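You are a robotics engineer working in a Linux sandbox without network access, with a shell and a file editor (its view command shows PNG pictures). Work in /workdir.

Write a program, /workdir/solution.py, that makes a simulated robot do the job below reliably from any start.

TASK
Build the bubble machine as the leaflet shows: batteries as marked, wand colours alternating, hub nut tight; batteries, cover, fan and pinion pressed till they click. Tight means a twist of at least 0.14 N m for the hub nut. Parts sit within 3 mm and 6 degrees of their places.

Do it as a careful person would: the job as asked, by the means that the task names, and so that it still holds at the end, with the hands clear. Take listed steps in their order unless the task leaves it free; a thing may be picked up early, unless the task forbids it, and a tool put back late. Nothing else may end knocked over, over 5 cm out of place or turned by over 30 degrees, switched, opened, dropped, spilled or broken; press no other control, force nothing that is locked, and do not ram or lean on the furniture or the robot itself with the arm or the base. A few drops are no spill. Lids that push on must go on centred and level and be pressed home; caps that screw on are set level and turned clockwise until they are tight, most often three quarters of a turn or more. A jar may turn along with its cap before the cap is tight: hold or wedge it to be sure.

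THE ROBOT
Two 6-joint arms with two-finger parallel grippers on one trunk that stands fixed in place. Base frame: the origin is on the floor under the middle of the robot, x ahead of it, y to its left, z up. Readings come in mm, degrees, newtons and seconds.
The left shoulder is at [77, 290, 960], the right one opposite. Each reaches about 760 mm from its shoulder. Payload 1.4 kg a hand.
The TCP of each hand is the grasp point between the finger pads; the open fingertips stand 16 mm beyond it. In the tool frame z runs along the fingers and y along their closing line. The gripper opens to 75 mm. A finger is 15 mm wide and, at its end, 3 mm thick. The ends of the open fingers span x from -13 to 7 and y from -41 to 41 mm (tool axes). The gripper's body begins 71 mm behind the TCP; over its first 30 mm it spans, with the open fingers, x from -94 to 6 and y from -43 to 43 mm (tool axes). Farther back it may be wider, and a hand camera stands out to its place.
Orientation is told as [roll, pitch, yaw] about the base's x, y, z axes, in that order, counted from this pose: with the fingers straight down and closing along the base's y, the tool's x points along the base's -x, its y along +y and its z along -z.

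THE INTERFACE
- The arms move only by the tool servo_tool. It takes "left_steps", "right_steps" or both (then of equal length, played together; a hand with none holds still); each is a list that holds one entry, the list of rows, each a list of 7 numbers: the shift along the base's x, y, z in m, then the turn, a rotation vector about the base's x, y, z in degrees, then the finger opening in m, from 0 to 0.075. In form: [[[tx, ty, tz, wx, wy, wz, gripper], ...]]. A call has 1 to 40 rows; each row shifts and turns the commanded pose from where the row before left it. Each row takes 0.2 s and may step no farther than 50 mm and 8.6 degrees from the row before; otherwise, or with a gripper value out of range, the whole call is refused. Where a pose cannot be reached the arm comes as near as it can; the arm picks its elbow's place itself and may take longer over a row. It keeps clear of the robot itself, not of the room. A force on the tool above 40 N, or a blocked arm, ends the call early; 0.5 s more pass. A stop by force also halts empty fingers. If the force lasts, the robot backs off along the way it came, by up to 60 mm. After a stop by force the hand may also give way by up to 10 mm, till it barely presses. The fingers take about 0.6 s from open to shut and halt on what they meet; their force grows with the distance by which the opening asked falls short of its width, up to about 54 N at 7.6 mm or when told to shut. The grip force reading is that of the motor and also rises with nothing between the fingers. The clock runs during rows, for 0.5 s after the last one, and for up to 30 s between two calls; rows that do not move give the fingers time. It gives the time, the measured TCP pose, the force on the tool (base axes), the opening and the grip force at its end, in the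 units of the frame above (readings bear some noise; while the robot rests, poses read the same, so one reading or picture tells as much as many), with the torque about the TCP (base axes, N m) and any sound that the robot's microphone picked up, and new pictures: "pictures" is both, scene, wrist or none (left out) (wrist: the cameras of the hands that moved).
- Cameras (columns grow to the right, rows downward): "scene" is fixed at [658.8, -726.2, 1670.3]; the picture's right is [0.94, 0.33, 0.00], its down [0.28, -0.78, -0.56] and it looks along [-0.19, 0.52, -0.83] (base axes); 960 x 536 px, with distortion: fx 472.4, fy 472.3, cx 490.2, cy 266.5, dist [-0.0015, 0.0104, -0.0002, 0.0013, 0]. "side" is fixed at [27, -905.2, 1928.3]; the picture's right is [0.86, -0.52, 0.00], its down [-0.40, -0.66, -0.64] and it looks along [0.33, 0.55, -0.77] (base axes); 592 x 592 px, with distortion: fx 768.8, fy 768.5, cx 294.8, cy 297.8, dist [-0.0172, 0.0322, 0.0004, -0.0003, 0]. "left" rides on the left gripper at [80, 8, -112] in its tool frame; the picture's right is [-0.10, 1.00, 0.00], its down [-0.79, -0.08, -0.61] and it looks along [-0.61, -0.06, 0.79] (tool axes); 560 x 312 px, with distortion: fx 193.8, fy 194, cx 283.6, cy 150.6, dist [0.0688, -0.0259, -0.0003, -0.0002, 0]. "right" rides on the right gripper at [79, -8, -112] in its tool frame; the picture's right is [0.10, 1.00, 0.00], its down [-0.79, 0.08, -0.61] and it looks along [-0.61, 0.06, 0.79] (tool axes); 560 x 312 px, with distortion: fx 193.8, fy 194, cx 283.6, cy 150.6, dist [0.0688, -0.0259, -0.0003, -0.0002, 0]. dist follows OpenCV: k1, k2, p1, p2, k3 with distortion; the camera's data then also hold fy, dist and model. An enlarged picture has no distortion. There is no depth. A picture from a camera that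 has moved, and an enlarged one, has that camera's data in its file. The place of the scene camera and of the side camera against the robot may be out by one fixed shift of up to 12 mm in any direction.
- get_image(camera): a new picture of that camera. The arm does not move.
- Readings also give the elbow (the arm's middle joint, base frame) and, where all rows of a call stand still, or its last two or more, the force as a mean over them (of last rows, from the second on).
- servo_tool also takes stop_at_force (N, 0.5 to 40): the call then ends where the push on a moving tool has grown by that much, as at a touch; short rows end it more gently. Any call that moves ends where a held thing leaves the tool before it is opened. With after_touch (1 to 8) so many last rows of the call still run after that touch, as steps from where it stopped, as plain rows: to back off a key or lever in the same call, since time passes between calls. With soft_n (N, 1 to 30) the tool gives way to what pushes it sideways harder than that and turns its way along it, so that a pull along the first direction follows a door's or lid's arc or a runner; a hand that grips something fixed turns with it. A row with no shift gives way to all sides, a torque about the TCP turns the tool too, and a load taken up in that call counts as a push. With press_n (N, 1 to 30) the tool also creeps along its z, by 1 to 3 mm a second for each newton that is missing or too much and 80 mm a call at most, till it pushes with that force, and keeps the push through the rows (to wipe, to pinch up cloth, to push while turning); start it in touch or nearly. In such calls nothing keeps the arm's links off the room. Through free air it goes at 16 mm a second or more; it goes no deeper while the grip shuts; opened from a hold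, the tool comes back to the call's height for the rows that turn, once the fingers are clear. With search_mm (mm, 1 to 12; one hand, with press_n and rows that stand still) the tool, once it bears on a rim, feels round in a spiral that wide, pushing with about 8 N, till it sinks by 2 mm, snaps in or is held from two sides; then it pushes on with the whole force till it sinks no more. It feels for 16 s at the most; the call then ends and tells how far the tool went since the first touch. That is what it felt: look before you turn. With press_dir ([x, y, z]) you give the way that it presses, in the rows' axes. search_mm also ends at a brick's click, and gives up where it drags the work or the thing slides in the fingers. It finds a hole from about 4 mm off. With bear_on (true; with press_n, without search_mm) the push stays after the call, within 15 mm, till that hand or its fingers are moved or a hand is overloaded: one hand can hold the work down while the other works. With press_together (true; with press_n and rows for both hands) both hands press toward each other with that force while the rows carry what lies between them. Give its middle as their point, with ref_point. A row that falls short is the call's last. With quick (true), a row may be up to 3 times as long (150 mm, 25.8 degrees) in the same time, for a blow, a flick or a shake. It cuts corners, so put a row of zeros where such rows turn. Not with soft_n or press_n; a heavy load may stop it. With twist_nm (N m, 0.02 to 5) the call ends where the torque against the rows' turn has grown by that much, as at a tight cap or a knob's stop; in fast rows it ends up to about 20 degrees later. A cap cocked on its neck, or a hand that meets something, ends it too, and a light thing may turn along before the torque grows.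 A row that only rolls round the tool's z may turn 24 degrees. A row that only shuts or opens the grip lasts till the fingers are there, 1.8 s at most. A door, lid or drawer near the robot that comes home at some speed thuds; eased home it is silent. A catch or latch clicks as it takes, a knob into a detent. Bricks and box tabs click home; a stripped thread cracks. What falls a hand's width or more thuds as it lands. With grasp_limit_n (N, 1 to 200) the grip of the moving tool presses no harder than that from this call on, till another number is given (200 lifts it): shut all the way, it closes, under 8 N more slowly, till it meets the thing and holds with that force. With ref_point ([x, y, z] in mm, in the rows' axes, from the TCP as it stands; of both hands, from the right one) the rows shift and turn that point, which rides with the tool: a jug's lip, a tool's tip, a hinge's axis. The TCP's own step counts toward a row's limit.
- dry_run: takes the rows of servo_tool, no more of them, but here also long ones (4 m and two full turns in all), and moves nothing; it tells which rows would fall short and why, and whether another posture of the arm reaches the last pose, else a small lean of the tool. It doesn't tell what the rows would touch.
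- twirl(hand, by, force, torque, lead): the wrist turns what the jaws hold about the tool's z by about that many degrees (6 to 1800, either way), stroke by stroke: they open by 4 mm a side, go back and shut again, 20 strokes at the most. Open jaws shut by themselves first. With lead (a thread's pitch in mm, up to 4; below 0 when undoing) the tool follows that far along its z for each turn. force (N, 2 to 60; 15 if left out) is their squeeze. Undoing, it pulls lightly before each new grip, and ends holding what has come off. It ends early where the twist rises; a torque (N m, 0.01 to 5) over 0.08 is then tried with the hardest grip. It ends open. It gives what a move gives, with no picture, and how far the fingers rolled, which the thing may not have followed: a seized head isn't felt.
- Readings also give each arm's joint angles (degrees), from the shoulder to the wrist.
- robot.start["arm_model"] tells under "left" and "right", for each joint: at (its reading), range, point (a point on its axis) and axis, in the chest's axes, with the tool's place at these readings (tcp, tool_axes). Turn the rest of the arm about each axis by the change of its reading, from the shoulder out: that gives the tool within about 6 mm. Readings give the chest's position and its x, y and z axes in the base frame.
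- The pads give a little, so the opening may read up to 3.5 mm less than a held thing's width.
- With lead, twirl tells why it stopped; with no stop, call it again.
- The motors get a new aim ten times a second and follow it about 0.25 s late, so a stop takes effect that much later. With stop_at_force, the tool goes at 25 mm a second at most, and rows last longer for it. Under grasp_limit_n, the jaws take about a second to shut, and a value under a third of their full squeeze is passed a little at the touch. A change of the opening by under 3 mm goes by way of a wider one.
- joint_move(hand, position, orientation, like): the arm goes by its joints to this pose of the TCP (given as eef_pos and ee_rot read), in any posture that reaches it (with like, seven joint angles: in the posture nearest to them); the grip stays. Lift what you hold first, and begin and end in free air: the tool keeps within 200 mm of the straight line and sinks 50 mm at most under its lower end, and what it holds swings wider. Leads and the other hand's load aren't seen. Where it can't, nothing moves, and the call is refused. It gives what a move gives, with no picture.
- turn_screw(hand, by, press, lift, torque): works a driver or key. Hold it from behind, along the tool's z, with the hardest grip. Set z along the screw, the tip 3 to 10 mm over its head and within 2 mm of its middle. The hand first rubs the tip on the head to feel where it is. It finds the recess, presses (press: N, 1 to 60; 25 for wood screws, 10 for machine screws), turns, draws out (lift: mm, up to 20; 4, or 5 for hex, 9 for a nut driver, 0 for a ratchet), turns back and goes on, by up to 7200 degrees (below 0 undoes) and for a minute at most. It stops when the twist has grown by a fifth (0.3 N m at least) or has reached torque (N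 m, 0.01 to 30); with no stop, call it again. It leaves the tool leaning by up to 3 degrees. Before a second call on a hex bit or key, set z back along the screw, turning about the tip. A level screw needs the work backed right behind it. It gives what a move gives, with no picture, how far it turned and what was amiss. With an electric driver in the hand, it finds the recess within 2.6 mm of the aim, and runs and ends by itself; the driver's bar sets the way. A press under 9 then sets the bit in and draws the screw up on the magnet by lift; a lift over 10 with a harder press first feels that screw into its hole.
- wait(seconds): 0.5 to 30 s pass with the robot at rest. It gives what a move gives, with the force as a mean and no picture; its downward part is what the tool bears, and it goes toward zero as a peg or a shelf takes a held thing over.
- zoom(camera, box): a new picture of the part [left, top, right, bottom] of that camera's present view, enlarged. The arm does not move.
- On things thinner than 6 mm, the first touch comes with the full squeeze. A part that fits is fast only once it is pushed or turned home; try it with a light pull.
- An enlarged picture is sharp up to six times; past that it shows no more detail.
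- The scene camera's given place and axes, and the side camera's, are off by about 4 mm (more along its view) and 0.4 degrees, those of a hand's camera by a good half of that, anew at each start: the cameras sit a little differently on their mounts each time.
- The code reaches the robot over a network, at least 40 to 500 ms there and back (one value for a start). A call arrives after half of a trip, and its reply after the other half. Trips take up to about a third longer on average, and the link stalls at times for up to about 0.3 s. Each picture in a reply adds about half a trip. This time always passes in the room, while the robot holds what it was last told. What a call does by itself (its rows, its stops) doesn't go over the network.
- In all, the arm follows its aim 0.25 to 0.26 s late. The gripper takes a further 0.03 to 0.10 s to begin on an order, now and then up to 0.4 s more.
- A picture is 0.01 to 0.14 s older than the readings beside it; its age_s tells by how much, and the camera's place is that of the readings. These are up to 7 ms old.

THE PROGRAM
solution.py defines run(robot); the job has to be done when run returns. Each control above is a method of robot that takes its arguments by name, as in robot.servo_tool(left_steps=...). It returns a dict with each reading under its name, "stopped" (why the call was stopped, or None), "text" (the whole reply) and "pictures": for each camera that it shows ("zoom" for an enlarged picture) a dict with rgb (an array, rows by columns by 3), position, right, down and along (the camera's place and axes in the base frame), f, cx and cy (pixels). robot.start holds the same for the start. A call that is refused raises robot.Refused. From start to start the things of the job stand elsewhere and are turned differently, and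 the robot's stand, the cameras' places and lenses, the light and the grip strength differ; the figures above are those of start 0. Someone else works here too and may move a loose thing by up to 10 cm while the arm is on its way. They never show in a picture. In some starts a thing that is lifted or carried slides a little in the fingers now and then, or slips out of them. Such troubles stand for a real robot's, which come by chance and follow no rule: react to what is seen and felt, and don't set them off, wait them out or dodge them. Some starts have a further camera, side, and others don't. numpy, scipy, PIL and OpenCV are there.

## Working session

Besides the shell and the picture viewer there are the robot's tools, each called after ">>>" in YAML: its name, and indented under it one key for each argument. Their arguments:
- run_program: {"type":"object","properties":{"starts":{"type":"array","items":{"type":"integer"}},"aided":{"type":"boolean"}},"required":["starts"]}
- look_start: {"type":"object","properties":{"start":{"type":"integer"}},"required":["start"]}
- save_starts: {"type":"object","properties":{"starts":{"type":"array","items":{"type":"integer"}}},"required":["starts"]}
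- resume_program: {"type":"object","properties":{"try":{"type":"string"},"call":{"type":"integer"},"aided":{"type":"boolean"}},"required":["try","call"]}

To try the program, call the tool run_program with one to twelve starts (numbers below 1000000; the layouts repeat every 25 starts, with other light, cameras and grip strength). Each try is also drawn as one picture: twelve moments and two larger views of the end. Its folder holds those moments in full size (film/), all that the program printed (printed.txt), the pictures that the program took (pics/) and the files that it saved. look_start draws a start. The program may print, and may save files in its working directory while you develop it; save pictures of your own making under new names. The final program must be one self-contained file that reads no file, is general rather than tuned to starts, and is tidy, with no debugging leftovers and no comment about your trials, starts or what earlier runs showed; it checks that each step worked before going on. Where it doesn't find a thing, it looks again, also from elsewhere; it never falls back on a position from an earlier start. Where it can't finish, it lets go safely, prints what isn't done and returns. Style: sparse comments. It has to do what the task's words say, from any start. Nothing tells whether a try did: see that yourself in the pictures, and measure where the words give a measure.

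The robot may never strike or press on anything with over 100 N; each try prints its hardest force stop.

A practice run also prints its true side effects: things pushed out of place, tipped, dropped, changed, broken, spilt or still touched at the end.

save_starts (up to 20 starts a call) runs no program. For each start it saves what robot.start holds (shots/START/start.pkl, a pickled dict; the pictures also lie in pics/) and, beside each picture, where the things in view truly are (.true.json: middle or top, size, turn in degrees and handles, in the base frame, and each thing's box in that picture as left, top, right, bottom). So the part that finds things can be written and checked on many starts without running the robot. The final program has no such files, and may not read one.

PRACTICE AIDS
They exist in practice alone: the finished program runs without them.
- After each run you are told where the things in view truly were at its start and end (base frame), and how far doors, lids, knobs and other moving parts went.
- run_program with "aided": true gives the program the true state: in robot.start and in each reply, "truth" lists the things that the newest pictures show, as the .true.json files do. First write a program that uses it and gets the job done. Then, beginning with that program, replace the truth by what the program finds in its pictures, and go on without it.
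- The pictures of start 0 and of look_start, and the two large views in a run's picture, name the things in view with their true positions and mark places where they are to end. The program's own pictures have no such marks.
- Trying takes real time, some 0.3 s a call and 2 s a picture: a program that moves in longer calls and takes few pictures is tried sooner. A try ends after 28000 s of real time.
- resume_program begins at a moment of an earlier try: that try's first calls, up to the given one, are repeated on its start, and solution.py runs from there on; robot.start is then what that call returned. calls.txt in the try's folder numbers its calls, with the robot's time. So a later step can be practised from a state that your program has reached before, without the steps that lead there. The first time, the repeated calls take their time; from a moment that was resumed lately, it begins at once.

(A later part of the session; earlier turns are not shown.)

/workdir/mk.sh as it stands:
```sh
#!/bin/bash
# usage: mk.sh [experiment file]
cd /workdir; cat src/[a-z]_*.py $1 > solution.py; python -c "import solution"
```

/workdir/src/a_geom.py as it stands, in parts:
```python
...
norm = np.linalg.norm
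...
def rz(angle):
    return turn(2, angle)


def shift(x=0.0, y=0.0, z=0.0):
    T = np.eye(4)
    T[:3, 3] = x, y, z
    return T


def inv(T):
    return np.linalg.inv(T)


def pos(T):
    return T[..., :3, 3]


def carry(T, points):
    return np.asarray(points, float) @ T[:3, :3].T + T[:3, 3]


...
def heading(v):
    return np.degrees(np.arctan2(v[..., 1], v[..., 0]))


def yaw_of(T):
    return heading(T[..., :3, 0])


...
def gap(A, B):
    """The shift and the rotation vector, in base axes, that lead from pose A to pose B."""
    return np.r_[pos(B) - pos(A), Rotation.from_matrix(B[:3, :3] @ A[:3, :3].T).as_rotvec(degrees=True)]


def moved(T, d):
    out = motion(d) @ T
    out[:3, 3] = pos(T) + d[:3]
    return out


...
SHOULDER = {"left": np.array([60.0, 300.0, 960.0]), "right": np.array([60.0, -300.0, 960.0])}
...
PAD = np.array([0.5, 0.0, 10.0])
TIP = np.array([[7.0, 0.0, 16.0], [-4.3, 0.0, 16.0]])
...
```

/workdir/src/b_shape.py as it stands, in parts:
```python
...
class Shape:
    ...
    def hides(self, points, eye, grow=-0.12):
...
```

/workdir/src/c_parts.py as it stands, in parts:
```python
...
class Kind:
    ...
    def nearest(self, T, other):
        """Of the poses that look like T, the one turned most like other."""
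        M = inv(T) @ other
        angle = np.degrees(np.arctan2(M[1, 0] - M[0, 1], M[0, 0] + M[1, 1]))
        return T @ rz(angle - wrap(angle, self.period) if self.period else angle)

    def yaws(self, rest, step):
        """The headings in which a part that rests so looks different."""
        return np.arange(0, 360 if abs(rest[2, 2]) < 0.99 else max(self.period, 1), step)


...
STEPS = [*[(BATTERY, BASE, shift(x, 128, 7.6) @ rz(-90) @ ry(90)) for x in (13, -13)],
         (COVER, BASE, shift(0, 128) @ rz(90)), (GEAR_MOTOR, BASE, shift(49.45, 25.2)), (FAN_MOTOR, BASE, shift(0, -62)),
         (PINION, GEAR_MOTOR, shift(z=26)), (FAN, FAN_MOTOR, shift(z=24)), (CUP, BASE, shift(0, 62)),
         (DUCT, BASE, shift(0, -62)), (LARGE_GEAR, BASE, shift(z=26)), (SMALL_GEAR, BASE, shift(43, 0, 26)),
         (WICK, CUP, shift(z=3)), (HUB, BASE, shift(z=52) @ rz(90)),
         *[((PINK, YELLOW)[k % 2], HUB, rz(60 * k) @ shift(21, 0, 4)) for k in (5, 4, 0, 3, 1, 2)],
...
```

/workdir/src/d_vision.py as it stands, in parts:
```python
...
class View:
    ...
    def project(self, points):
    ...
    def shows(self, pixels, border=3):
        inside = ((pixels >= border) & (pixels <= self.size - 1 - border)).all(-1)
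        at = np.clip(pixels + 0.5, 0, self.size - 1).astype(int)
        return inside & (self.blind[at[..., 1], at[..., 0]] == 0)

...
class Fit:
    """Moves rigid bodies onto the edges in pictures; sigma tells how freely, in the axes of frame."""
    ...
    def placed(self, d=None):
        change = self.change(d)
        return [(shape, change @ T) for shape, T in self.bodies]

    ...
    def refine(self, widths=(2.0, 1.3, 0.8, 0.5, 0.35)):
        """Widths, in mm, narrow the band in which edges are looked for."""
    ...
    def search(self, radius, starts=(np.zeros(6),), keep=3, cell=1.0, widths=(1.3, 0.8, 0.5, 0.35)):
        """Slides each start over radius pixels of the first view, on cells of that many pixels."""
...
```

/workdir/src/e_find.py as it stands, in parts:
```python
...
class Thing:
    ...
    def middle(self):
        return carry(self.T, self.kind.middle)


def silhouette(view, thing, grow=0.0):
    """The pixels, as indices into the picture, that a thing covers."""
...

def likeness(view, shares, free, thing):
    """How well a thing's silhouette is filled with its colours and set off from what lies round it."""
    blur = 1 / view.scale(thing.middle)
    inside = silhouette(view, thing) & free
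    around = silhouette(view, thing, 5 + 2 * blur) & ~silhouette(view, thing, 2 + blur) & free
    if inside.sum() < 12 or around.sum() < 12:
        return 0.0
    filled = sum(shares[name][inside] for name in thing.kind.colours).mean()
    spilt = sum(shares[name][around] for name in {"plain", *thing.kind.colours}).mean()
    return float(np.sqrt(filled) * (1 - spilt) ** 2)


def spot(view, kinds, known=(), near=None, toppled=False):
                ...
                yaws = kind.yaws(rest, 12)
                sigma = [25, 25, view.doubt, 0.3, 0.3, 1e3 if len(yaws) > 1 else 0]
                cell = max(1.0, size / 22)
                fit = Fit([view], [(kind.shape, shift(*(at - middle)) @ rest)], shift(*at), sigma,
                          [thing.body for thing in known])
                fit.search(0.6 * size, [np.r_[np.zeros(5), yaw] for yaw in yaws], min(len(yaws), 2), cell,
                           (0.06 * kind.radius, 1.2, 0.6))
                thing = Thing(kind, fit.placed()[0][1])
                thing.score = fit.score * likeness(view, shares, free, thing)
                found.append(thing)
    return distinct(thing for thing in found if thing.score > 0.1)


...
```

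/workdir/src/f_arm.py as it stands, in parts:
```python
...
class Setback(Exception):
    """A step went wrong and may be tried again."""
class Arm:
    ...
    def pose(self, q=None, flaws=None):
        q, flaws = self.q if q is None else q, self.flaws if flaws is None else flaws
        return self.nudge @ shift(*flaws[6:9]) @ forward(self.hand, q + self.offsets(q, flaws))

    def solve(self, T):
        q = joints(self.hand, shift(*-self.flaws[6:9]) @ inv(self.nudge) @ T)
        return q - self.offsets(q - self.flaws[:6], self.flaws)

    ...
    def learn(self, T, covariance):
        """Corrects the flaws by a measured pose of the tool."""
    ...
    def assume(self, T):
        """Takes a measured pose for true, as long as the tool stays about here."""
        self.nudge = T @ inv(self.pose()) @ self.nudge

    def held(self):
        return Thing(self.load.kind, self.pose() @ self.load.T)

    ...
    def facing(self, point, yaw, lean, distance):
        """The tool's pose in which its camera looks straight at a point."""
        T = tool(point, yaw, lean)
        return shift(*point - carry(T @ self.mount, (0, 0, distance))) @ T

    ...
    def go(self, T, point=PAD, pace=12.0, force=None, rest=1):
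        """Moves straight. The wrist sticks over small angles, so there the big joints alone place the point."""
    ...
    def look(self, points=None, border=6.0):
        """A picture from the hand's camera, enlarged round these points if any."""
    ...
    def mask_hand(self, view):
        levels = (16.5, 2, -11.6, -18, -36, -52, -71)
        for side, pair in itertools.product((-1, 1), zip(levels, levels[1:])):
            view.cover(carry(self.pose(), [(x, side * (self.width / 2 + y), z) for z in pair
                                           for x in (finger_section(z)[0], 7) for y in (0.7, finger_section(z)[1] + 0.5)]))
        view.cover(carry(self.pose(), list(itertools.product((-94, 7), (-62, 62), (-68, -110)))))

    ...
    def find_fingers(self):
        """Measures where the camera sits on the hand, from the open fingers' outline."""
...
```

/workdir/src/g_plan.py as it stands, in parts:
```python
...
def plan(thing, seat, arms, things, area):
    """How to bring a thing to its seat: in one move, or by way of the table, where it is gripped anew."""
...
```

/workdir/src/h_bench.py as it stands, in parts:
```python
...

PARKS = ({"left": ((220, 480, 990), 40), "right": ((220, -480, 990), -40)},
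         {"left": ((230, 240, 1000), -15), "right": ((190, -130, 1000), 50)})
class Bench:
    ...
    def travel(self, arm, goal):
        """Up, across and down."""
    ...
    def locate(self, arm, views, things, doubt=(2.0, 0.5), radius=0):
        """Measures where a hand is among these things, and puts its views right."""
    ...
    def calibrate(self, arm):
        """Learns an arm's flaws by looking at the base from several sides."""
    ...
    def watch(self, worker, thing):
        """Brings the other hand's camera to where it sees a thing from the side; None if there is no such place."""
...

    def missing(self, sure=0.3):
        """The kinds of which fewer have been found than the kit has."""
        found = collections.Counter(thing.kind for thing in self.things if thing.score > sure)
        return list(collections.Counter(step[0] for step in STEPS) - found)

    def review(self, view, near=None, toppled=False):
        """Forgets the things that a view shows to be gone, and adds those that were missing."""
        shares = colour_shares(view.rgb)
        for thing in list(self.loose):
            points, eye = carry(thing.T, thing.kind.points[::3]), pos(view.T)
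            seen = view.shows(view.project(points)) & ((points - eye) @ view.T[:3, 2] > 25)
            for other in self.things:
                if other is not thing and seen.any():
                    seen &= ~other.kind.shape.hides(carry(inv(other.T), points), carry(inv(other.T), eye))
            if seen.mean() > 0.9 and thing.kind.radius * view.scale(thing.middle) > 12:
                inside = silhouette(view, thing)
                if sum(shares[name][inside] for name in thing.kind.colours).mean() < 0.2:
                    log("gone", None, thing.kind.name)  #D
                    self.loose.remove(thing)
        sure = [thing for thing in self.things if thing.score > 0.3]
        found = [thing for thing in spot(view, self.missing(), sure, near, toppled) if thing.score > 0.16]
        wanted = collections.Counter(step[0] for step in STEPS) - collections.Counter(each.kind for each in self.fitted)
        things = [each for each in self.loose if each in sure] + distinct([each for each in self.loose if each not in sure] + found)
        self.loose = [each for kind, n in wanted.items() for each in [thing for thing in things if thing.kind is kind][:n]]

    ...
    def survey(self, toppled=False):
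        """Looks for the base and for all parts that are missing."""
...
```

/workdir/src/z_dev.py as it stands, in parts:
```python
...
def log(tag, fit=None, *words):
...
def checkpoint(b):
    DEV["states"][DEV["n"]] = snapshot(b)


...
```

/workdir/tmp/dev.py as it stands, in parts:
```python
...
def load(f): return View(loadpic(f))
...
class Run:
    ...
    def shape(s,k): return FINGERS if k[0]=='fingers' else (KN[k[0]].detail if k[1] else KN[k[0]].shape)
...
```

View /workdir/tmp/m.png

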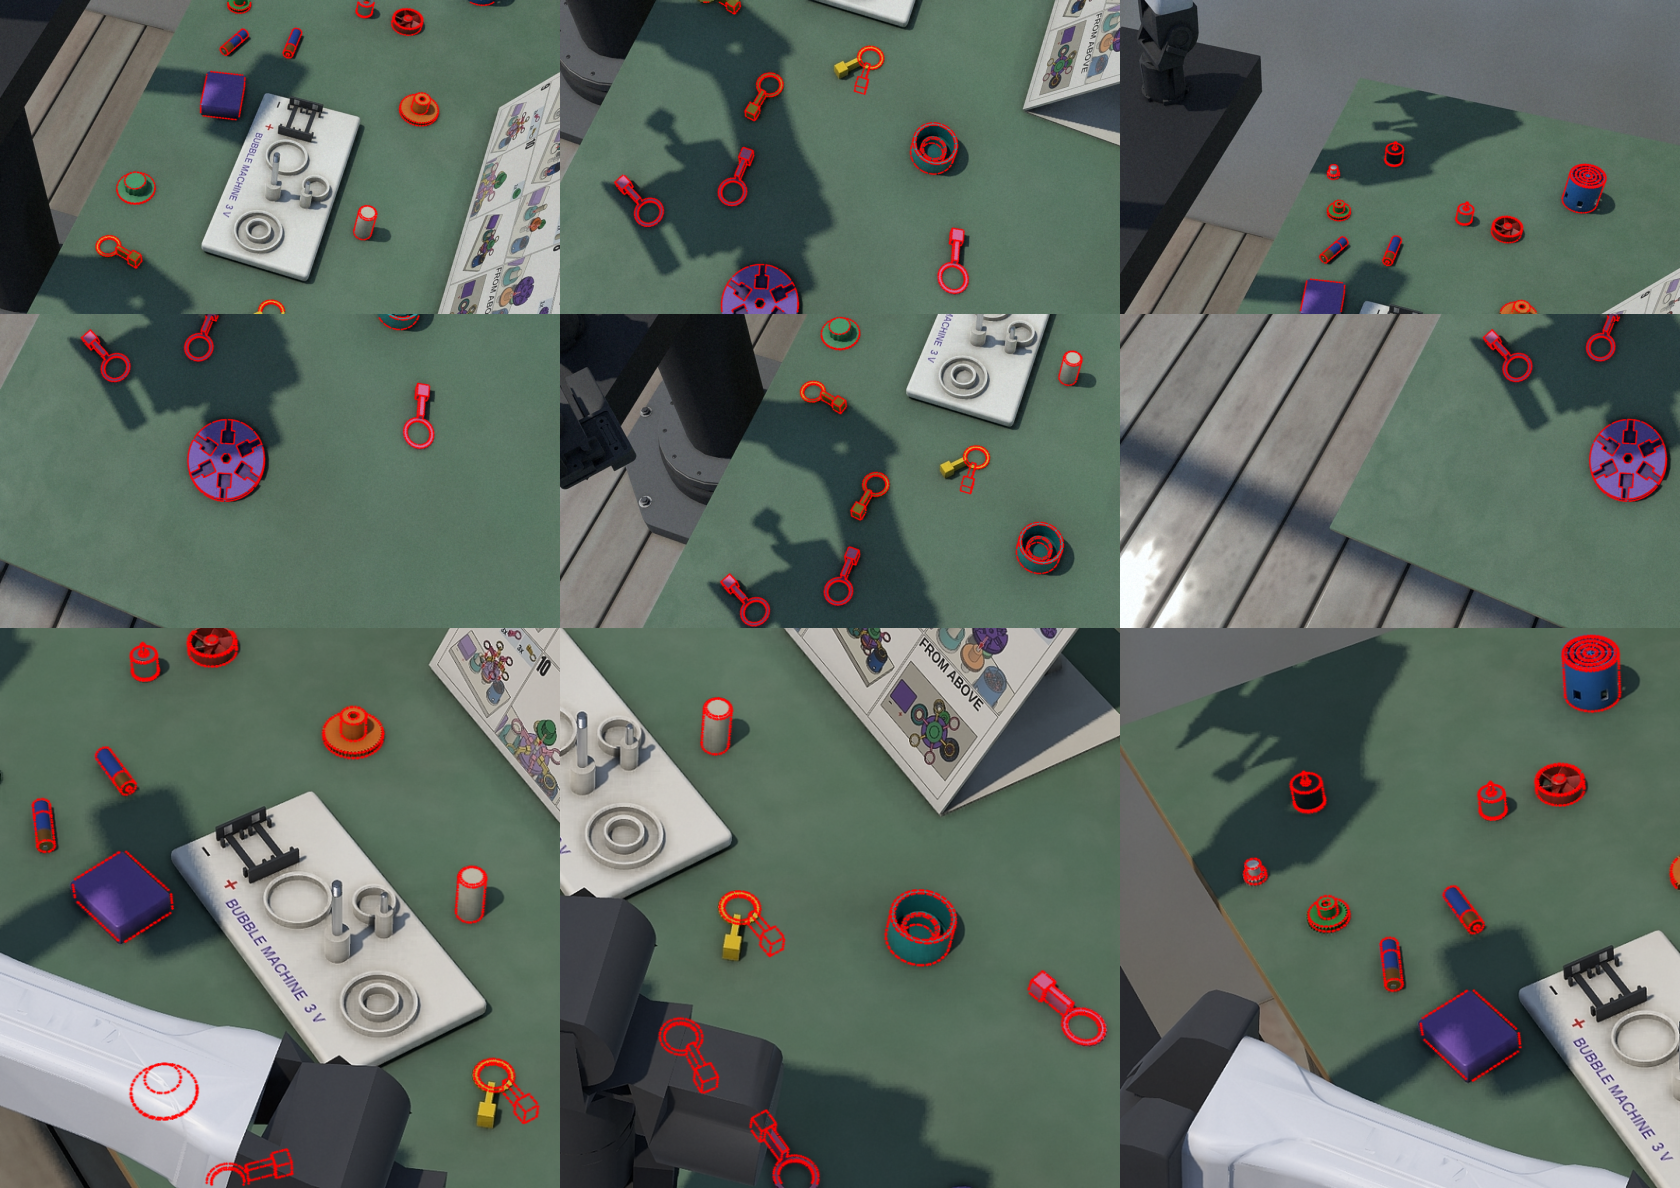

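```bash
cd /workdir && python - <<'E'
s=open('src/e_find.py').read()
s=s.replace('''def likeness(view, shares, free, thing):''','''def in_view(view, thing, others):
    """The share of a thing that a view shows."""
    points, eye = carry(thing.T, thing.kind.points[::3]), pos(view.T)
    seen = view.shows(view.project(points)) & ((points - eye) @ view.T[:3, 2] > 25)
    for other in others:
        if other is not thing and seen.any():
            seen &= ~other.kind.shape.hides(carry(inv(other.T), points), carry(inv(other.T), eye))
    return seen.mean()


def likeness(view, shares, free, thing):''')
s=s.replace("thing.score = fit.score * likeness(view, shares, free, thing)\n","thing.score = fit.score * likeness(view, shares, free, thing) * in_view(view, thing, ()) ** 3\n")
open('src/e_find.py','w').write(s)
s=open('src/h_bench.py').read()
a=s.index("            points, eye = carry(thing.T, thing.kind.points[::3]), pos(view.T)"); b=s.index("                inside = silhouette(view, thing)")
s=s[:a]+"            if in_view(view, thing, self.things) > 0.9 and thing.kind.radius * view.scale(thing.middle) > 12:\n"+s[b:]
s=s.replace("def missing(self, sure=0.3):","def missing(self):").replace("thing.score > sure)","thing.score > SURE)").replace("if thing.score > 0.3]","if thing.score > SURE]")
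s=s.replace("PARKS = (","SURE = 0.25\nPARKS = (")
open('src/h_bench.py','w').write(s)
E
cat > src/i_build.py <<'E'


# ---------------------------------------------------------------- building

class Builder(Bench):
    def prepare(self):
        self.survey()
        if not self.fitted:
            raise Setback("the base is not to be seen")
        base = self.fitted[0]
        for arm in self.arms[::-1]:
            self.travel(arm, arm.facing(base.middle, heading(base.middle - SHOULDER[arm.hand]), 10, 330))
            arm.find_fingers()
            log("fingers", None, gap(arm.told_mount, arm.mount))  #D
            self.calibrate(arm)
            log("flaws", None, arm.flaws)  #D
        self.area = cv2.convexHull(np.float32([thing.middle[:2] for thing in self.things]))[:, 0]

    def around(self, thing, distance):
        return [each for each in self.things if norm(each.middle - thing.middle) < distance + each.kind.radius]

    def measure(self, arm, thing, doubt):
        """Corrects a loose thing's pose by a close look; tells whether it is still there."""
        kind = thing.kind
        view = arm.look(carry(thing.T, kind.points), 3 + 2 * doubt)
        others = [each.body for each in self.around(thing, 130) if each is not thing]
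        frame = shift(*thing.middle)
        spin = 4 * (len(kind.yaws(thing.T, 30)) > 1)
        fit = Fit([view], [thing.body], frame, [doubt, doubt, min(doubt, 2.5), 0.4, 0.4, spin], others)
        scale = view.scale(thing.middle)
        fit.search(2 * doubt * scale, keep=2, cell=max(scale / 2, 1))
        if kind.teeth:
            fit = Fit([view], [(kind.detail, fit.placed()[0][1])], fit.placed()[0][1], [1, 1, 1, 0.4, 0.4, 20], others)
            fit.search(scale, [np.r_[np.zeros(5), k * 90 / kind.teeth] for k in range(-2, 2)], 3, widths=(0.5, 0.3, 0.2))
        elif kind.detail is not kind.shape:
            fit.bodies = [(kind.detail, thing.T)]
            fit.refine((0.5, 0.3))
        log("measure", fit, kind.name)  #D
        if fit.score < 0.3:
            return False
        seen = fit.placed()[0][1]
        change = gap(thing.T @ shift(*kind.middle), seen @ shift(*kind.middle))
        thing.T = moved(thing.T @ shift(*kind.middle), change * (1, 1, 0, 0, 0, 1)) @ shift(*-kind.middle)
        arm.assume(thing.T @ inv(seen) @ arm.pose())
        return True

    def pick(self, thing, move):
        arm, kind, grip = move.arm, thing.kind, move.grip
        planned = thing.T
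        top = carry(thing.T, kind.points)[:, 2].max() - carry(move.take, TIP)[:, 2].min()
        arm.opening = 75.0
        self.travel(arm, shift(z=top + 22) @ move.take)
        view = arm.look()
        self.locate(arm, [view], self.around(thing, 200), (4, 0.7), 10)
        self.review(view)
        if thing not in self.loose:
            raise Setback("it has been moved")
        arm.opening = min(grip.width + 2 * grip.room, 75)
        for height, doubt in ((top + 3, 4), (0, 1.5), (0, 1), (0, 1), (0, 1)):
            if not self.measure(arm, thing, doubt):
                self.loose.remove(thing)
                raise Setback("it is not where it was")
            take = kind.nearest(thing.T, planned) @ inv(planned) @ move.take
            miss = gap(arm.pose() @ shift(*PAD), take @ shift(*PAD))
            log("pick miss", None, miss, arm.force)  #D
            if norm(miss[:3]) < 0.8:
                break
            arm.go(shift(z=height) @ take, pace=7)
        hold = inv(arm.pose()) @ thing.T
        arm.grip(0, grasp_limit_n=30)
        log("gripped", None, arm.width, grip.width, arm.force)  #D
        if abs(arm.width - grip.width + 1) > 3.5:
            arm.grip(grip.width + 2 * grip.room)
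            raise Setback("the grip missed")
        ideal = inv(take) @ thing.T
        off = gap(shift(*PAD), hold @ inv(ideal) @ shift(*PAD))
        arm.load = Thing(kind, moved(shift(*PAD), off * (1, 0, 1, 0, 1, 0)) @ shift(*-PAD) @ ideal)
        self.loose.remove(thing)
        return move.give @ ideal

    def sight(self, arm, goal, watcher, doubt):
        """Measures the hand's place over the base and the part's place in the hand."""
        kind = arm.load.kind
        points = np.vstack([carry(T, kind.points) for T in (arm.held().T, goal)])
        views = [arm.look(points, 12)]
        if doubt > 1:
            views.append(arm.look())
        fit = self.locate(arm, views[::-1], self.fitted, (doubt, doubt / 4), 8 * (doubt > 1))
        if doubt > 1 and fit.score > 0.35:
            T = arm.pose()
            arm.learn(T, 4 * inv(fit.information))
            arm.assume(T)
        views = views[:1]
        if watcher:
            views.append(watcher.look(points, 25))
            arm.mask_hand(views[1])
            self.locate(watcher, views[1:], self.fitted, (doubt, doubt / 8), 14 * (doubt > 1))
        frame = arm.pose() @ shift(*PAD)
        fit = Fit(views, [(kind.detail, arm.held().T)], frame, [doubt, 0.3, doubt, 0.7, 2 * doubt, 0.7],
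                  [thing.body for thing in self.fitted])
        fit.refine((1.0, 0.6, 0.35, 0.25))
        log("in hand", fit, kind.name)  #D
        arm.load.T = inv(arm.pose()) @ fit.placed()[0][1]
        return views

    def lower(self, arm, goal, point, first):
        """Lowers the part toward its goal; tells how far above it the part has stopped."""
        T = goal @ inv(arm.load.T)
        height = first
        while True:
            height = max(height, 0)
            self.said += arm.go(shift(z=height) @ T, point, 2.5)
            left = (carry(arm.pose(), point) - carry(T, point))[2]
            log("lower", None, float(height), gap(goal, arm.held().T), arm.force)  #D
            if height == 0 or left > height + 1.5:
                return left
            height -= 10

    def insert(self, arm, goal, grip):
        kind = arm.load.kind
        self.said = ""
        self.travel(arm, shift(z=kind.entry + 12) @ goal @ inv(arm.load.T))
        watcher = self.watch(arm, arm.held())
        for doubt in (3, 1, 0.5, 0.5, 0.5):
            self.sight(arm, goal, watcher if doubt > 0.5 else None, doubt)
            point = pos(arm.load.T)
            miss = gap(goal, arm.held().T)
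            log("aim", None, miss, arm.force)  #D
            if doubt < 3 and norm(miss[:2]) < 0.35:
                break
            arm.go(shift(z=kind.entry + 2 + min(doubt, 2)) @ goal @ inv(arm.load.T), point, 4)
        left = self.lower(arm, goal, point, kind.entry - 4)
        for force in (4, 10, 16, 22, 28, 34) if kind.clicks else (4,):
            if "click" in self.said:
                break
            self.said += arm.go(arm.pose(), point, force=(0, 0, -force), rest=3)
            log("press", None, force, gap(goal, arm.held().T), arm.force, arm.moment)  #D
        arm.go(arm.pose(), point, force=(0, 0, -1), rest=2)
        self.sight(arm, goal, watcher, 1)
        log("seated", None, gap(goal, arm.held().T), arm.force)  #D
        thing = self.release(arm, grip)
        views = [arm.look(carry(thing.T, kind.points), 25)] + ([watcher.look(carry(thing.T, kind.points), 25)] if watcher else [])
        for each, view in zip((arm, watcher), views):
            arm.mask_hand(view)
            self.locate(each, [view], self.fitted)
        fit = Fit(views, [(kind.detail, thing.T)], thing.T, [2, 2, 2, 3, 3, 3], [each.body for each in self.fitted])
        fit.refine((1.0, 0.6, 0.35, 0.25))
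        thing.T = fit.placed()[0][1]
        log("RESULT", fit, kind.name, gap(goal, thing.T))  #D
        self.fitted.append(thing)

    def release(self, arm, grip):
        thing, arm.load = arm.held(), None
        arm.grip(grip.width + 4)
        top = carry(thing.T, thing.kind.points)[:, 2].max() - carry(arm.pose(), TIP)[:, 2].min()
        arm.go(shift(z=top + 8) @ arm.pose(), pace=7)
        return thing

    def put_down(self, arm, goal, grip):
        self.said = ""
        self.travel(arm, shift(z=15) @ goal @ inv(arm.load.T))
        self.locate(arm, [arm.look()], self.around(arm.held(), 200), (4, 0.7), 10)
        self.lower(arm, shift(z=-3) @ goal, pos(arm.load.T), 0)
        thing = self.release(arm, grip)
        thing.T = goal
        self.loose.append(thing)
        return thing

    def fit_part(self, kind, parent, place):
        seat = next(thing.T for thing in self.fitted if thing.kind is parent) @ place
        seat = shift(*pos(seat)) @ rz(yaw_of(seat @ inv(place))) @ shift(*-pos(place)) @ place
        thing = None
        for _ in range(5):
            if thing not in self.loose:
                if all(each.kind is not kind for each in self.loose):
                    self.survey()
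                thing = min((each for each in self.loose if each.kind is kind), key=lambda each: each.middle[0], default=None)
            if thing is None:
                raise Setback("it is not to be seen")
            moves = plan(thing, seat, self.arms, [each for each in self.things if each is not thing], self.area)
            log("PLAN", None, kind.name, [(m.arm.hand, m.grip.width, round(m.cost, 1), m.arm.solve(m.take).round(), m.arm.solve(m.give).round()) for m in moves])  #D
            if not moves:
                raise Setback("no grip reaches it")
            try:
                goal = self.pick(thing, moves[0])
            except Setback as why:
                log("SETBACK", None, why)  #D
                continue
            if len(moves) == 1:
                return self.insert(moves[0].arm, kind.nearest(seat, goal), moves[0].grip)
            thing = self.put_down(moves[0].arm, goal, moves[0].grip)
        raise Setback("it could not be picked up")
E
cat > exp/e8.py <<'E'
def experiment(robot):
    b=Builder(robot)
    b.prepare()
    for step in STEPS[:7]:
        checkpoint(b)
        b.fit_part(*step)
E
./mk.sh exp/e8.py
```

```text
(no output)
```

>>> run_program:
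  starts: [0,1,11]

```text
start 0: the program ran to its end; ended at 139 s after 81 calls; force stops 1, the hardest at 40 N; side effects: bm cell is still touched; picture: runs/010_start0/film.png
truly, at the start (base frame, mm): fan motor middle [538.0, 308.0, 757.0], turned 26.0 degrees; gear motor middle [400.0, 407.0, 758.0], turned -33.0 degrees; fan duct middle [698.0, 410.0, 765.0], turned 31.0 degrees; small gear middle [353.0, 261.0, 749.0], turned -116.0 degrees; large gear middle [658.0, 140.0, 753.0], turned 170.0 degrees; wick holder middle [657.0, -325.0, 755.0], turned -137.0 degrees; foam wick middle [632.0, -85.0, 763.0], turned -7.0 degrees; wand hub middle [535.0, -542.0, 745.0], turned 106.0 degrees; yellow bubble wand middle [352.0, -217.0, 748.0], turned 166.0 degrees; pink bubble wand middle [464.0, -425.0, 748.0], turned -90.0 degrees; yellow bubble wand middle [546.0, -245.0, 748.0], turned 48.0 degrees; pink bubble wand middle [373.0, -486.0, 748.0], turned -25.0 degrees; yellow bubble wand middle [454.0, -323.0, 748.0], turned 82.0 degrees; pink bubble wand middle [710.0, -434.0, 748.0], turned -80.0 degrees; battery middle [455.0, 203.0, 747.0], turned -90.0 degrees; battery middle [373.0, 176.0, 747.0], turned -111.0 degrees
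truly, at the end (base frame, mm): fan motor middle [538.0, 308.0, 757.0], turned 26.0 degrees; gear motor middle [400.0, 407.0, 758.0], turned -33.0 degrees; fan duct middle [698.0, 410.0, 765.0], turned 31.0 degrees; small gear middle [353.0, 261.0, 749.0], turned -116.0 degrees; large gear middle [658.0, 140.0, 753.0], turned 170.0 degrees; wick holder middle [657.0, -325.0, 755.0], turned -137.0 degrees; foam wick middle [632.0, -85.0, 763.0], turned -7.0 degrees; wand hub middle [535.0, -542.0, 745.0], turned 106.0 degrees; yellow bubble wand middle [352.0, -217.0, 748.0], turned 166.0 degrees; pink bubble wand middle [464.0, -425.0, 748.0], turned -90.0 degrees; yellow bubble wand middle [546.0, -245.0, 748.0], turned 48.0 degrees; pink bubble wand middle [373.0, -486.0, 748.0], turned -25.0 degrees; yellow bubble wand middle [454.0, -323.0, 748.0], turned 82.0 degrees; pink bubble wand middle [710.0, -434.0, 748.0], turned -80.0 degrees; battery middle [455.0, 203.0, 747.0], turned -90.0 degrees; battery middle [523.0, 49.0, 768.0], turned 90.0 degrees
= arm.go(arm.pose(), point, force=(0, 0, -force), rest=3)
                 ~~~~~~^^^^^^^^^^^^^^^^^^^^^^^^^^^^^^^^^^^^^^^^^^^^^^^^^
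  File "solution.py", line 917, in go
    return self.follow(path, None if force is None else np.degrees(slopes.T @ force) / 1000, rest)
           ~~~~~~~~~~~^^^^^^^^^^^^^^^^^^^^^^^^^^^^^^^^^^^^^^^^^^^^^^^^^^^^^^^^^^^^^^^^^^^^^^^^^^^^
  File "solution.py", line 890, in follow
    said = self.drive(aims, rest)
  File "solution.py", line 879, in drive
    raise Setback(reply["stopped"])
<run_path>.Setback: stopped in row 3 (left hand): the force on the tool passed its limit at 40 N (the readings are from after the stop); the commanded pose is now the measured one

calls 81 sim 139 wall 169 cpu 14

start 1: the program ran to its end; ended at 102 s after 76 calls; force stops 1, the hardest at 40 N; side effects: bm chassis is still touched; bm cell is still touched; picture: runs/010_start1/film.png
truly, at the start (base frame, mm): fan motor middle [298.0, 331.0, 757.0], turned 10.0 degrees; gear motor middle [424.0, 315.0, 758.0], turned -177.0 degrees; fan duct middle [609.0, -92.0, 765.0], turned 150.0 degrees; small gear middle [326.0, -14.0, 749.0], turned -179.0 degrees; large gear middle [435.0, 175.0, 753.0], turned -155.0 degrees; wick holder middle [581.0, -178.0, 755.0], turned -112.0 degrees; foam wick middle [677.0, -209.0, 763.0], turned 121.0 degrees; wand hub middle [665.0, -394.0, 745.0], turned 113.0 degrees; yellow bubble wand middle [341.0, -375.0, 748.0], turned 4.0 degrees; pink bubble wand middle [469.0, -488.0, 748.0], turned 90.0 degrees; yellow bubble wand middle [390.0, -603.0, 748.0], turned -171.0 degrees; pink bubble wand middle [554.0, -310.0, 748.0], turned -29.0 degrees; yellow bubble wand middle [276.0, 52.0, 748.0], turned 117.0 degrees; pink bubble wand middle [466.0, -268.0, 748.0], turned -21.0 degrees; battery middle [357.0, 92.0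, 747.0], turned -97.0 degrees; battery middle [366.0, 169.0, 747.0], turned -116.0 degrees
truly, at the end (base frame, mm): fan motor middle [298.0, 331.0, 757.0], turned 10.0 degrees; gear motor middle [424.0, 315.0, 758.0], turned -177.0 degrees; fan duct middle [609.0, -92.0, 765.0], turned 150.0 degrees; small gear middle [326.0, -14.0, 749.0], turned -179.0 degrees; large gear middle [435.0, 175.0, 753.0], turned -155.0 degrees; wick holder middle [581.0, -178.0, 755.0], turned -112.0 degrees; foam wick middle [677.0, -209.0, 763.0], turned 121.0 degrees; wand hub middle [665.0, -394.0, 745.0], turned 113.0 degrees; yellow bubble wand middle [341.0, -375.0, 748.0], turned 4.0 degrees; pink bubble wand middle [469.0, -488.0, 748.0], turned 90.0 degrees; yellow bubble wand middle [390.0, -603.0, 748.0], turned -171.0 degrees; pink bubble wand middle [554.0, -310.0, 748.0], turned -29.0 degrees; yellow bubble wand middle [276.0, 52.0, 748.0], turned 117.0 degrees; pink bubble wand middle [466.0, -268.0, 748.0], turned -21.0 degrees; battery middle [473.0, 48.0, 772.0], turned -90.0 degrees; battery middle [366.0, 169.0, 747.0], turned -116.0 degrees
= arm.go(arm.pose(), point, force=(0, 0, -force), rest=3)
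                 ~~~~~~^^^^^^^^^^^^^^^^^^^^^^^^^^^^^^^^^^^^^^^^^^^^^^^^^
  File "solution.py", line 917, in go
    return self.follow(path, None if force is None else np.degrees(slopes.T @ force) / 1000, rest)
           ~~~~~~~~~~~^^^^^^^^^^^^^^^^^^^^^^^^^^^^^^^^^^^^^^^^^^^^^^^^^^^^^^^^^^^^^^^^^^^^^^^^^^^^
  File "solution.py", line 890, in follow
    said = self.drive(aims, rest)
  File "solution.py", line 879, in drive
    raise Setback(reply["stopped"])
<run_path>.Setback: stopped in row 3 (left hand): the force on the tool passed its limit at 40 N (the readings are from after the stop); the commanded pose is now the measured one

calls 76 sim 102 wall 134 cpu 13

start 11: the program ran to its end; ended at 113 s after 91 calls; force stops 0; side effects: bm cell is still touched; picture: runs/010_start11/film.png
truly, at the start (base frame, mm): fan motor middle [614.0, -10.0, 757.0], turned -62.0 degrees; gear motor middle [344.0, 5.0, 758.0], turned 86.0 degrees; fan duct middle [455.0, 203.0, 765.0], turned 90.0 degrees; small gear middle [372.0, 377.0, 749.0], turned -159.0 degrees; large gear middle [627.0, 417.0, 753.0], turned 59.0 degrees; wick holder middle [548.0, -521.0, 755.0], turned 38.0 degrees; foam wick middle [367.0, -205.0, 763.0], turned 153.0 degrees; wand hub middle [536.0, -350.0, 745.0], turned -47.0 degrees; yellow bubble wand middle [289.0, -260.0, 748.0], turned -80.0 degrees; pink bubble wand middle [260.0, -71.0, 748.0], turned -65.0 degrees; yellow bubble wand middle [326.0, -421.0, 748.0], turned -37.0 degrees; pink bubble wand middle [350.0, -652.0, 748.0], turned -22.0 degrees; yellow bubble wand middle [348.0, -575.0, 748.0], turned 68.0 degrees; pink bubble wand middle [385.0, -301.0, 748.0], turned 111.0 degrees; battery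 middle [302.0, 51.0, 747.0], turned -93.0 degrees; battery middle [480.0, 102.0, 747.0], turned -58.0 degrees
truly, at the end (base frame, mm): fan motor middle [614.0, -10.0, 757.0], turned -62.0 degrees; gear motor middle [344.0, 5.0, 758.0], turned 86.0 degrees; fan duct middle [455.0, 203.0, 765.0], turned 90.0 degrees; small gear middle [372.0, 377.0, 749.0], turned -159.0 degrees; large gear middle [627.0, 417.0, 753.0], turned 59.0 degrees; wick holder middle [548.0, -521.0, 755.0], turned 38.0 degrees; foam wick middle [367.0, -205.0, 763.0], turned 153.0 degrees; wand hub middle [536.0, -350.0, 745.0], turned -47.0 degrees; yellow bubble wand middle [289.0, -260.0, 748.0], turned -80.0 degrees; pink bubble wand middle [260.0, -71.0, 748.0], turned -65.0 degrees; yellow bubble wand middle [326.0, -421.0, 748.0], turned -37.0 degrees; pink bubble wand middle [350.0, -652.0, 748.0], turned -22.0 degrees; yellow bubble wand middle [348.0, -575.0, 748.0], turned 68.0 degrees; pink bubble wand middle [385.0, -301.0, 748.0], turned 111.0 degrees; battery middle [467.0, -29.0, 768.0], turned -88.0 degrees; battery middle [480.0, 102.0, 747.0], turned -58.0 degrees
 line 1397, in insert
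    self.said += arm.go(arm.pose(), point, force=(0, 0, -force), rest=3)
                 ~~~~~~^^^^^^^^^^^^^^^^^^^^^^^^^^^^^^^^^^^^^^^^^^^^^^^^^
  File "solution.py", line 917, in go
    return self.follow(path, None if force is None else np.degrees(slopes.T @ force) / 1000, rest)
           ~~~~~~~~~~~^^^^^^^^^^^^^^^^^^^^^^^^^^^^^^^^^^^^^^^^^^^^^^^^^^^^^^^^^^^^^^^^^^^^^^^^^^^^
  File "solution.py", line 890, in follow
    said = self.drive(aims, rest)
  File "solution.py", line 879, in drive
    raise Setback(reply["stopped"])
<run_path>.Setback: stopped in row 4 (right hand): the arm was blocked (hand on something outside); the commanded pose is now the measured one

calls 91 sim 113 wall 158 cpu 16
```

```bash
cd /workdir && for n in 0 1 11; do sed -n '/PLAN/,/Traceback/p' runs/010_start$n/log.txt | sed 's/ sd\[.*//; s/  */ /g' | cut -c1-190; echo; done
```

```text
[46 77s] PLAN battery [('left', 14, np.float64(8.0), array([-22., 32., 116., 33., 15., 93.]), array([-28., 70., 40., 64., -14., -59.]))]
[48 86s] locate left #18 score 0.42 n456 d[-2.09 0.41 -2.36 0.75 -0.61 -0.23]
[49 86s] measure battery #19 score 0.71 n232 d[ 0.7 1.17 -1.25 -0.5 0.19 0.3 ]
[49 86s] pick miss [ -1.23 0.42 -35.19 -0.03 -0.73 -0.25] [-0.4 -0.5 1.1]
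[51 89s] measure battery #20 score 0.75 n236 d[ 0.07 -0.26 -0.09 -0.1 0.04 -0.36]
[51 89s] pick miss [ -0.32 -0.01 -12.74 -0.02 -0.37 -0.67] [-0.4 0.8 0.9]
[53 91s] measure battery #21 score 0.73 n235 d[-0.4 -0.93 0.25 -0.1 0.04 -0.06]
[53 91s] pick miss [-1.25 -0.07 1.35 0.01 -0.01 -0.2 ] [ 0.3 0.2 -0.2]
[55 93s] measure battery #22 score 0.71 n235 d[-0.03 -0.68 0.42 -0.05 0.02 -0.02]
[55 93s] pick miss [ 1.11 0.05 1.34 -0.18 -0.41 0.08] [ 0.2 -0.2 -1.2]
[57 95s] measure battery #23 score 0.74 n236 d[ 0.22 0.08 -0.03 -0.02 0.01 -0.12]
[57 95s] pick miss [-1.79 1.24 -0.66 -0.13 -0.12 -0.11] [-0.4 0.6 -0.1]
[59 99s] gripped 13.10 14 [ 0.63 -0.39 -0.08]
[64 115s] locate left #24 score 0.60 n1547 d[-1.61 -1.37 -0.47 -0.04 -0.19 -0.42]
[65 115s] locate right #25 score 0.55 n1001 d[ 0.34 0.82 -0.74 0.27 -0.23 -0.12]
[65 115s] in hand battery #26 score 0.53 n307 d[-0.62 0.14 -0.07 -0.15 -0.19 -0.38]
[65 115s] aim [ 0.7 0.73 28.49 -0.22 0.09 0.39] [ 2. -1.08 -0.07]
[67 119s] locate left #27 score 0.68 n862 d[-0.39 -0.17 -0.98 0.08 0.03 0.01]
[68 119s] locate right #28 score 0.55 n996 d[-0.05 -0.16 0.14 0.01 0.03 0.04]
[68 119s] in hand battery #29 score 0.55 n320 d[-0.08 -0.04 0.22 -0.01 -0. -0.08]
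[68 119s] aim [ 2.19 -0.28 23.34 -0.4 -0.17 0.39] [ 0. -0.1 -0.1]
[70 122s] locate left #30 score 0.70 n565 d[ 0.23 -0.07 0.93 -0.02 -0.1 0.01]
[70 122s] in hand battery #31 score 0.60 n144 d[-0. -0.05 -0.04 0.11 0.04 0.36]
[70 122s] aim [-2.49 1.51 12.14 0.02 0.64 -0.08] [ 1.5 0. -0.9]
[72 124s] locate left #32 score 0.70 n682 d[ 0.26 0.34 -0.15 -0.01 0.03 0.03]
[72 124s] in hand battery #33 score 0.60 n160 d[-0.1 0.02 0.21 -0.07 -0.03 -0.23]
[72 124s] aim [-1.31 0.61 17.03 -0.07 0.43 -0.02] [-1.2 0. -0.7]
[74 126s] locate left #34 score 0.70 n627 d[ 0.33 1.18 -0.13 -0. -0.02 0.16]
[74 126s] in hand battery #35 score 0.58 n158 d[-0.1 -0.05 0.09 0.06 -0.05 0.14]
[74 126s] aim [-1.34 0.5 14.12 -0.13 0.41 -0.18] [ 1.4 -1.2 -0.3]
[76 130s] lower 11.00 [ 1.38 -0.69 17.12 -0.35 -0.14 0.13] [-0.3 0.7 0.3]
[77 132s] press 4 [-1.88 1.04 10.47 0.12 0.74 0.12] [-2.54 1.25 0.44] [ 0. -0.03 0. ]
[78 134s] press 10 [-2.51 1.33 6.06 0.22 0.94 0.11] [-0.95 -0.2 6.6 ] [ 0.1 -0.01 0. ]
[79 135s] press 16 [-1.29 0.67 -1.75 0.22 0.94 0.02] [-1.88 0.84 10.91] [-0.16 -0.05 -0.03]
[80 137s] press 22 [-1.51 0.61 -3.85 0.32 1.03 -0.08] [-1.48 0.44 18.95] [-0.1 -0.04 -0.04]
[81 139s] SAID stops so far: 1, the hardest at 40 N | stopped in row 3 (left hand): the force on the tool passed its limit at 40 N (the readings are from after the stop); the commanded pose 
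[81 139s] Traceback (most recent call last):

[41 62s] PLAN battery [('left', 14, np.float64(6.6), array([-37., 35., 110., 29., -9., -61.]), array([-33., 57., 64., 52., -9., -58.]))]
[43 67s] locate left #17 score 0.47 n898 d[-1.66 1.78 -1.41 0.09 0.16 -0.23]
[44 67s] measure battery #18 score 0.63 n231 d[-0.79 1.38 1.05 0.01 -0. 0.1 ]
[44 67s] pick miss [ -0.55 -0.51 -32.97 0.2 0.27 -0.13] [-0.1 -0.5 0.2]
[46 69s] measure battery #19 score 0.66 n236 d[-1.09 -2.27 -1.29 0.29 -0.04 -0.16]
[46 69s] pick miss [ 2.15 -3.68 -14.35 0.42 0.23 0.15] [0.1 0. 1.4]
[48 71s] measure battery #20 score 0.69 n236 d[ 0.11 1.12 0.94 -0.36 0.05 -0.07]
[48 71s] pick miss [ 2.2 -0.77 2.16 -0.35 -0.34 -0.28] [-0.1 1.1 0.9]
[50 72s] measure battery #21 score 0.69 n236 d[ 0.97 0.72 0.49 -0.12 0.02 0.18]
[50 72s] pick miss [ 1.07 0.12 1.05 -0.25 0.04 -0.26] [ 0. 0.7 -1. ]
[52 73s] measure battery #22 score 0.70 n236 d[-0.08 0.13 -0.74 -0.14 0.02 0.05]
[52 73s] pick miss [-1.16 0.19 -3.9 0.12 0.83 0.28] [ 1.3 -0.9 -0.3]
[54 76s] gripped 13.30 14 [0.09 0.19 1.13]
[58 84s] locate left #23 score 0.62 n1539 d[-1.85 0.82 -1.21 0.18 -0.18 -0.18]
[59 84s] locate right #24 score 0.55 n1139 d[ 0.45 0.88 1.46 -0.04 -0.08 -0.1 ]
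[59 84s] in hand battery #25 score 0.23 n284 d[-0.06 0.16 -0.76 0.03 1.13 0.41]
[59 84s] aim [ 3.27 -0.55 32.82 0.49 -0.45 -0.12] [ 0.4 -0.1 -0.3]
[61 86s] locate left #26 score 0.71 n556 d[-0.16 -0.26 0.34 0.06 0.15 0.03]
[62 86s] locate right #27 score 0.50 n1125 d[ 0.12 -0.01 -0.04 0.02 0. -0. ]
[62 86s] in hand battery #28 score 0.28 n294 d[ 0.75 -0.17 -0.18 0.11 0.02 0.36]
[62 86s] aim [-2.18 5.19 15.73 0.48 0.15 -0.38] [ 1.1 0.1 -0.2]
[64 88s] locate left #29 score 0.69 n548 d[-0.53 -0.66 0.15 0.01 0.04 -0.07]
[64 88s] in hand battery #30 score 0.25 n154 d[ 0.16 -0.02 0.1 0.02 -0.31 0.08]
[64 88s] aim [-2.67 5.47 15.28 0.21 0.22 -0.36] [-0.3 -0.6 -0.6]
[66 90s] locate left #31 score 0.70 n550 d[-0. -0.32 0.11 0.01 -0. -0.03]
[66 90s] in hand battery #32 score 0.30 n160 d[ 0.3 0.03 -0.08 0.05 0.05 0.27]
[66 90s] aim [-3.83 5.15 15.9 0.34 0.42 -0.52] [-2.5 1.2 -1.1]
[68 91s] locate left #33 score 0.71 n609 d[ 0.11 0.23 -0.15 0. -0.08 0.03]
[68 91s] in hand battery #34 score 0.28 n157 d[ 0.14 0.05 -0.03 -0.09 -0.24 -0.44]
[68 91s] aim [-5.52 3.51 16.41 0.21 0.61 0.25] [-2.2 1. -0.6]
[70 94s] lower 11.00 [-0.46 0.24 14.78 -0.11 0.18 0.38] [-1. 0.6 3.6]
[71 95s] press 4 [-0.28 -0.2 14.67 -0.21 0.18 0.33] [-0.6 0.57 3.89] [-0.08 0.02 -0.01]
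[72 97s] press 10 [-1.36 0.28 12.28 -0.21 0.28 0.36] [ 0.53 -0.03 6.72] [-0.1 0. 0.01]
[73 98s] press 16 [-1.55 0.52 8.29 -0.11 0.38 0.31] [ 1.69 0.37 13.56] [-0.15 0.04 -0.06]
[74 100s] press 22 [-1.06 0.39 3.38 -0.22 0.19 -0.42] [ 0.37 0.91 17.28] [-0.11 -0.01 -0.01]
[75 101s] press 28 [-2.41 1.17 -0.1 -0.12 0.38 -0.39] [ 0.2 1.09 23.42] [-0.1 0. -0.02]
[76 102s] SAID stops so far: 1, the hardest at 40 N | stopped in row 3 (left hand): the force on the tool passed its limit at 40 N (the readings are from after the stop); the commanded pose 
[76 102s] Traceback (most recent call last):

[55 65s] PLAN battery [('right', 14, np.float64(6.3), array([54., 49., 86., 40., 7., 30.]), array([34., 63., 55., 61., 10., 57.]))]
[58 79s] locate right #18 score 0.46 n779 d[-2.4 3.14 2.57 0.47 0.05 0.6 ]
[59 79s] measure battery #19 score 0.76 n258 d[-0.02 0.16 -0.57 -0.48 0.03 -0.61]
[59 79s] pick miss [ -4.28 1.36 -34.41 -0.15 0.44 0.08] [-0.1 0. 0.7]
[61 81s] measure battery #20 score 0.77 n266 d[-0.21 0.4 -1.09 0.06 -0. -0.37]
[61 81s] pick miss [ -0.98 -0.82 -17.32 -0.06 0.44 -0.77] [ 0.8 -0.7 0.5]
[63 83s] measure battery #21 score 0.77 n267 d[-0.13 -0.57 0.75 -0.04 0. -0.15]
[63 83s] pick miss [ 0.34 -0.22 2.16 0.18 0.08 -0.25] [-0.4 -0.2 1.1]
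[65 84s] measure battery #22 score 0.77 n267 d[ 0.58 -0.07 0.36 -0.02 0. -0.06]
[65 84s] pick miss [ 0.8 0.33 2.25 0.28 0.04 -0.17] [ 0. 1.1 -0.8]
[67 85s] measure battery #23 score 0.78 n267 d[ 0.35 -0.22 -0. -0.03 0. -0.05]
[67 85s] pick miss [ 0.53 0. 2.14 0.14 0.04 -0.16] [-0.3 -0.7 -0.4]
[69 88s] gripped 13.20 14 [ 0.53 0.53 -0.35]
[73 96s] locate right #24 score 0.62 n1342 d[-0.07 2.28 0.28 0.41 -0.18 0.24]
[74 96s] locate left #25 score 0.56 n1453 d[ 0.57 0.75 -1.29 0.16 0.16 -0.04]
[74 96s] in hand battery #26 score 0.57 n304 d[-0.48 0.22 1.13 -0.06 -0.81 -0.26]
[74 96s] aim [ 3.11 -0.24 27.12 0.72 -0.28 -0.23] [-0.1 0.4 0.4]
[76 98s] locate right #27 score 0.69 n638 d[-0.48 0.28 0.21 -0.33 0.04 -0.06]
[77 98s] locate left #28 score 0.56 n1336 d[-0.06 -0.03 -0.3 -0.02 -0.06 0.04]
[77 98s] in hand battery #29 score 0.59 n319 d[ 0.12 0.04 -0.01 -0.04 0.22 -0.22]
[77 98s] aim [ 1.09 2.08 16.89 0.39 -0.07 0.42] [-1. -1.7 0. ]
[79 100s] locate right #30 score 0.70 n621 d[ 0.83 -0.12 0.61 0.06 -0.08 -0.05]
[79 100s] in hand battery #31 score 0.59 n217 d[-0.05 0.07 0.09 -0.03 -0.05 -0.13]
[79 100s] aim [-0.2 1.2 17.07 0.31 0.22 0.51] [ 0.4 0.6 -0.1]
[81 101s] locate right #32 score 0.70 n607 d[ 0.02 -0.36 0.34 0.01 -0.02 -0.03]
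[81 101s] in hand battery #33 score 0.59 n212 d[-0. -0.01 0.03 0.02 -0.02 0.09]
[81 101s] aim [-0.42 0.64 17.19 0.31 0.36 -0.37] [ 1.8 1.5 -1.1]
[83 102s] locate right #34 score 0.70 n609 d[-0.14 0.13 -0.18 -0.02 0.01 -0.01]
[83 102s] in hand battery #35 score 0.62 n212 d[ 0. -0.07 -0.02 0.03 -0.04 0.12]
[83 102s] aim [-0.25 0.45 17.34 0.34 0.38 -0.5 ] [-0.3 0.4 -1.2]
[85 105s] lower 11.00 [ 0.19 0.42 12.93 0.3 0.33 -0.47] [-0.2 -0.2 0. ]
[86 106s] press 4 [-1.68 -0.74 8.08 -0. 0.82 -0.39] [0.15 0.15 0.33] [ 0. -0.02 0.03]
[87 108s] press 10 [-2.74 -0.82 3.61 -0.01 1.12 -0.35] [0.6 0.41 5.89] [ 0.01 -0.01 -0.01]
[88 109s] SAID heard: snap
[88 109s] press 16 [-3.19 -1.11 -1.98 -0.2 1.41 -0.35] [-1.55 -1.13 11.95] [ 0.09 -0.05 0.01]
[89 110s] press 22 [-3.33 -1.41 -3.04 -0.4 1.61 -0.35] [-1.69 -1.36 19.49] [ 0.13 -0.07 0.03]
[90 112s] press 28 [-4.33 -2.06 -6.13 -0.6 1.91 -0.38] [-0.68 -0.77 24.52] [ 0.13 -0.1 0.02]
[91 113s] SAID stops so far: 1 | stopped in row 4 (right hand): the arm was blocked (hand on something outside); the commanded pose is now the measured one
[91 113s] Traceback (most recent call last):
```

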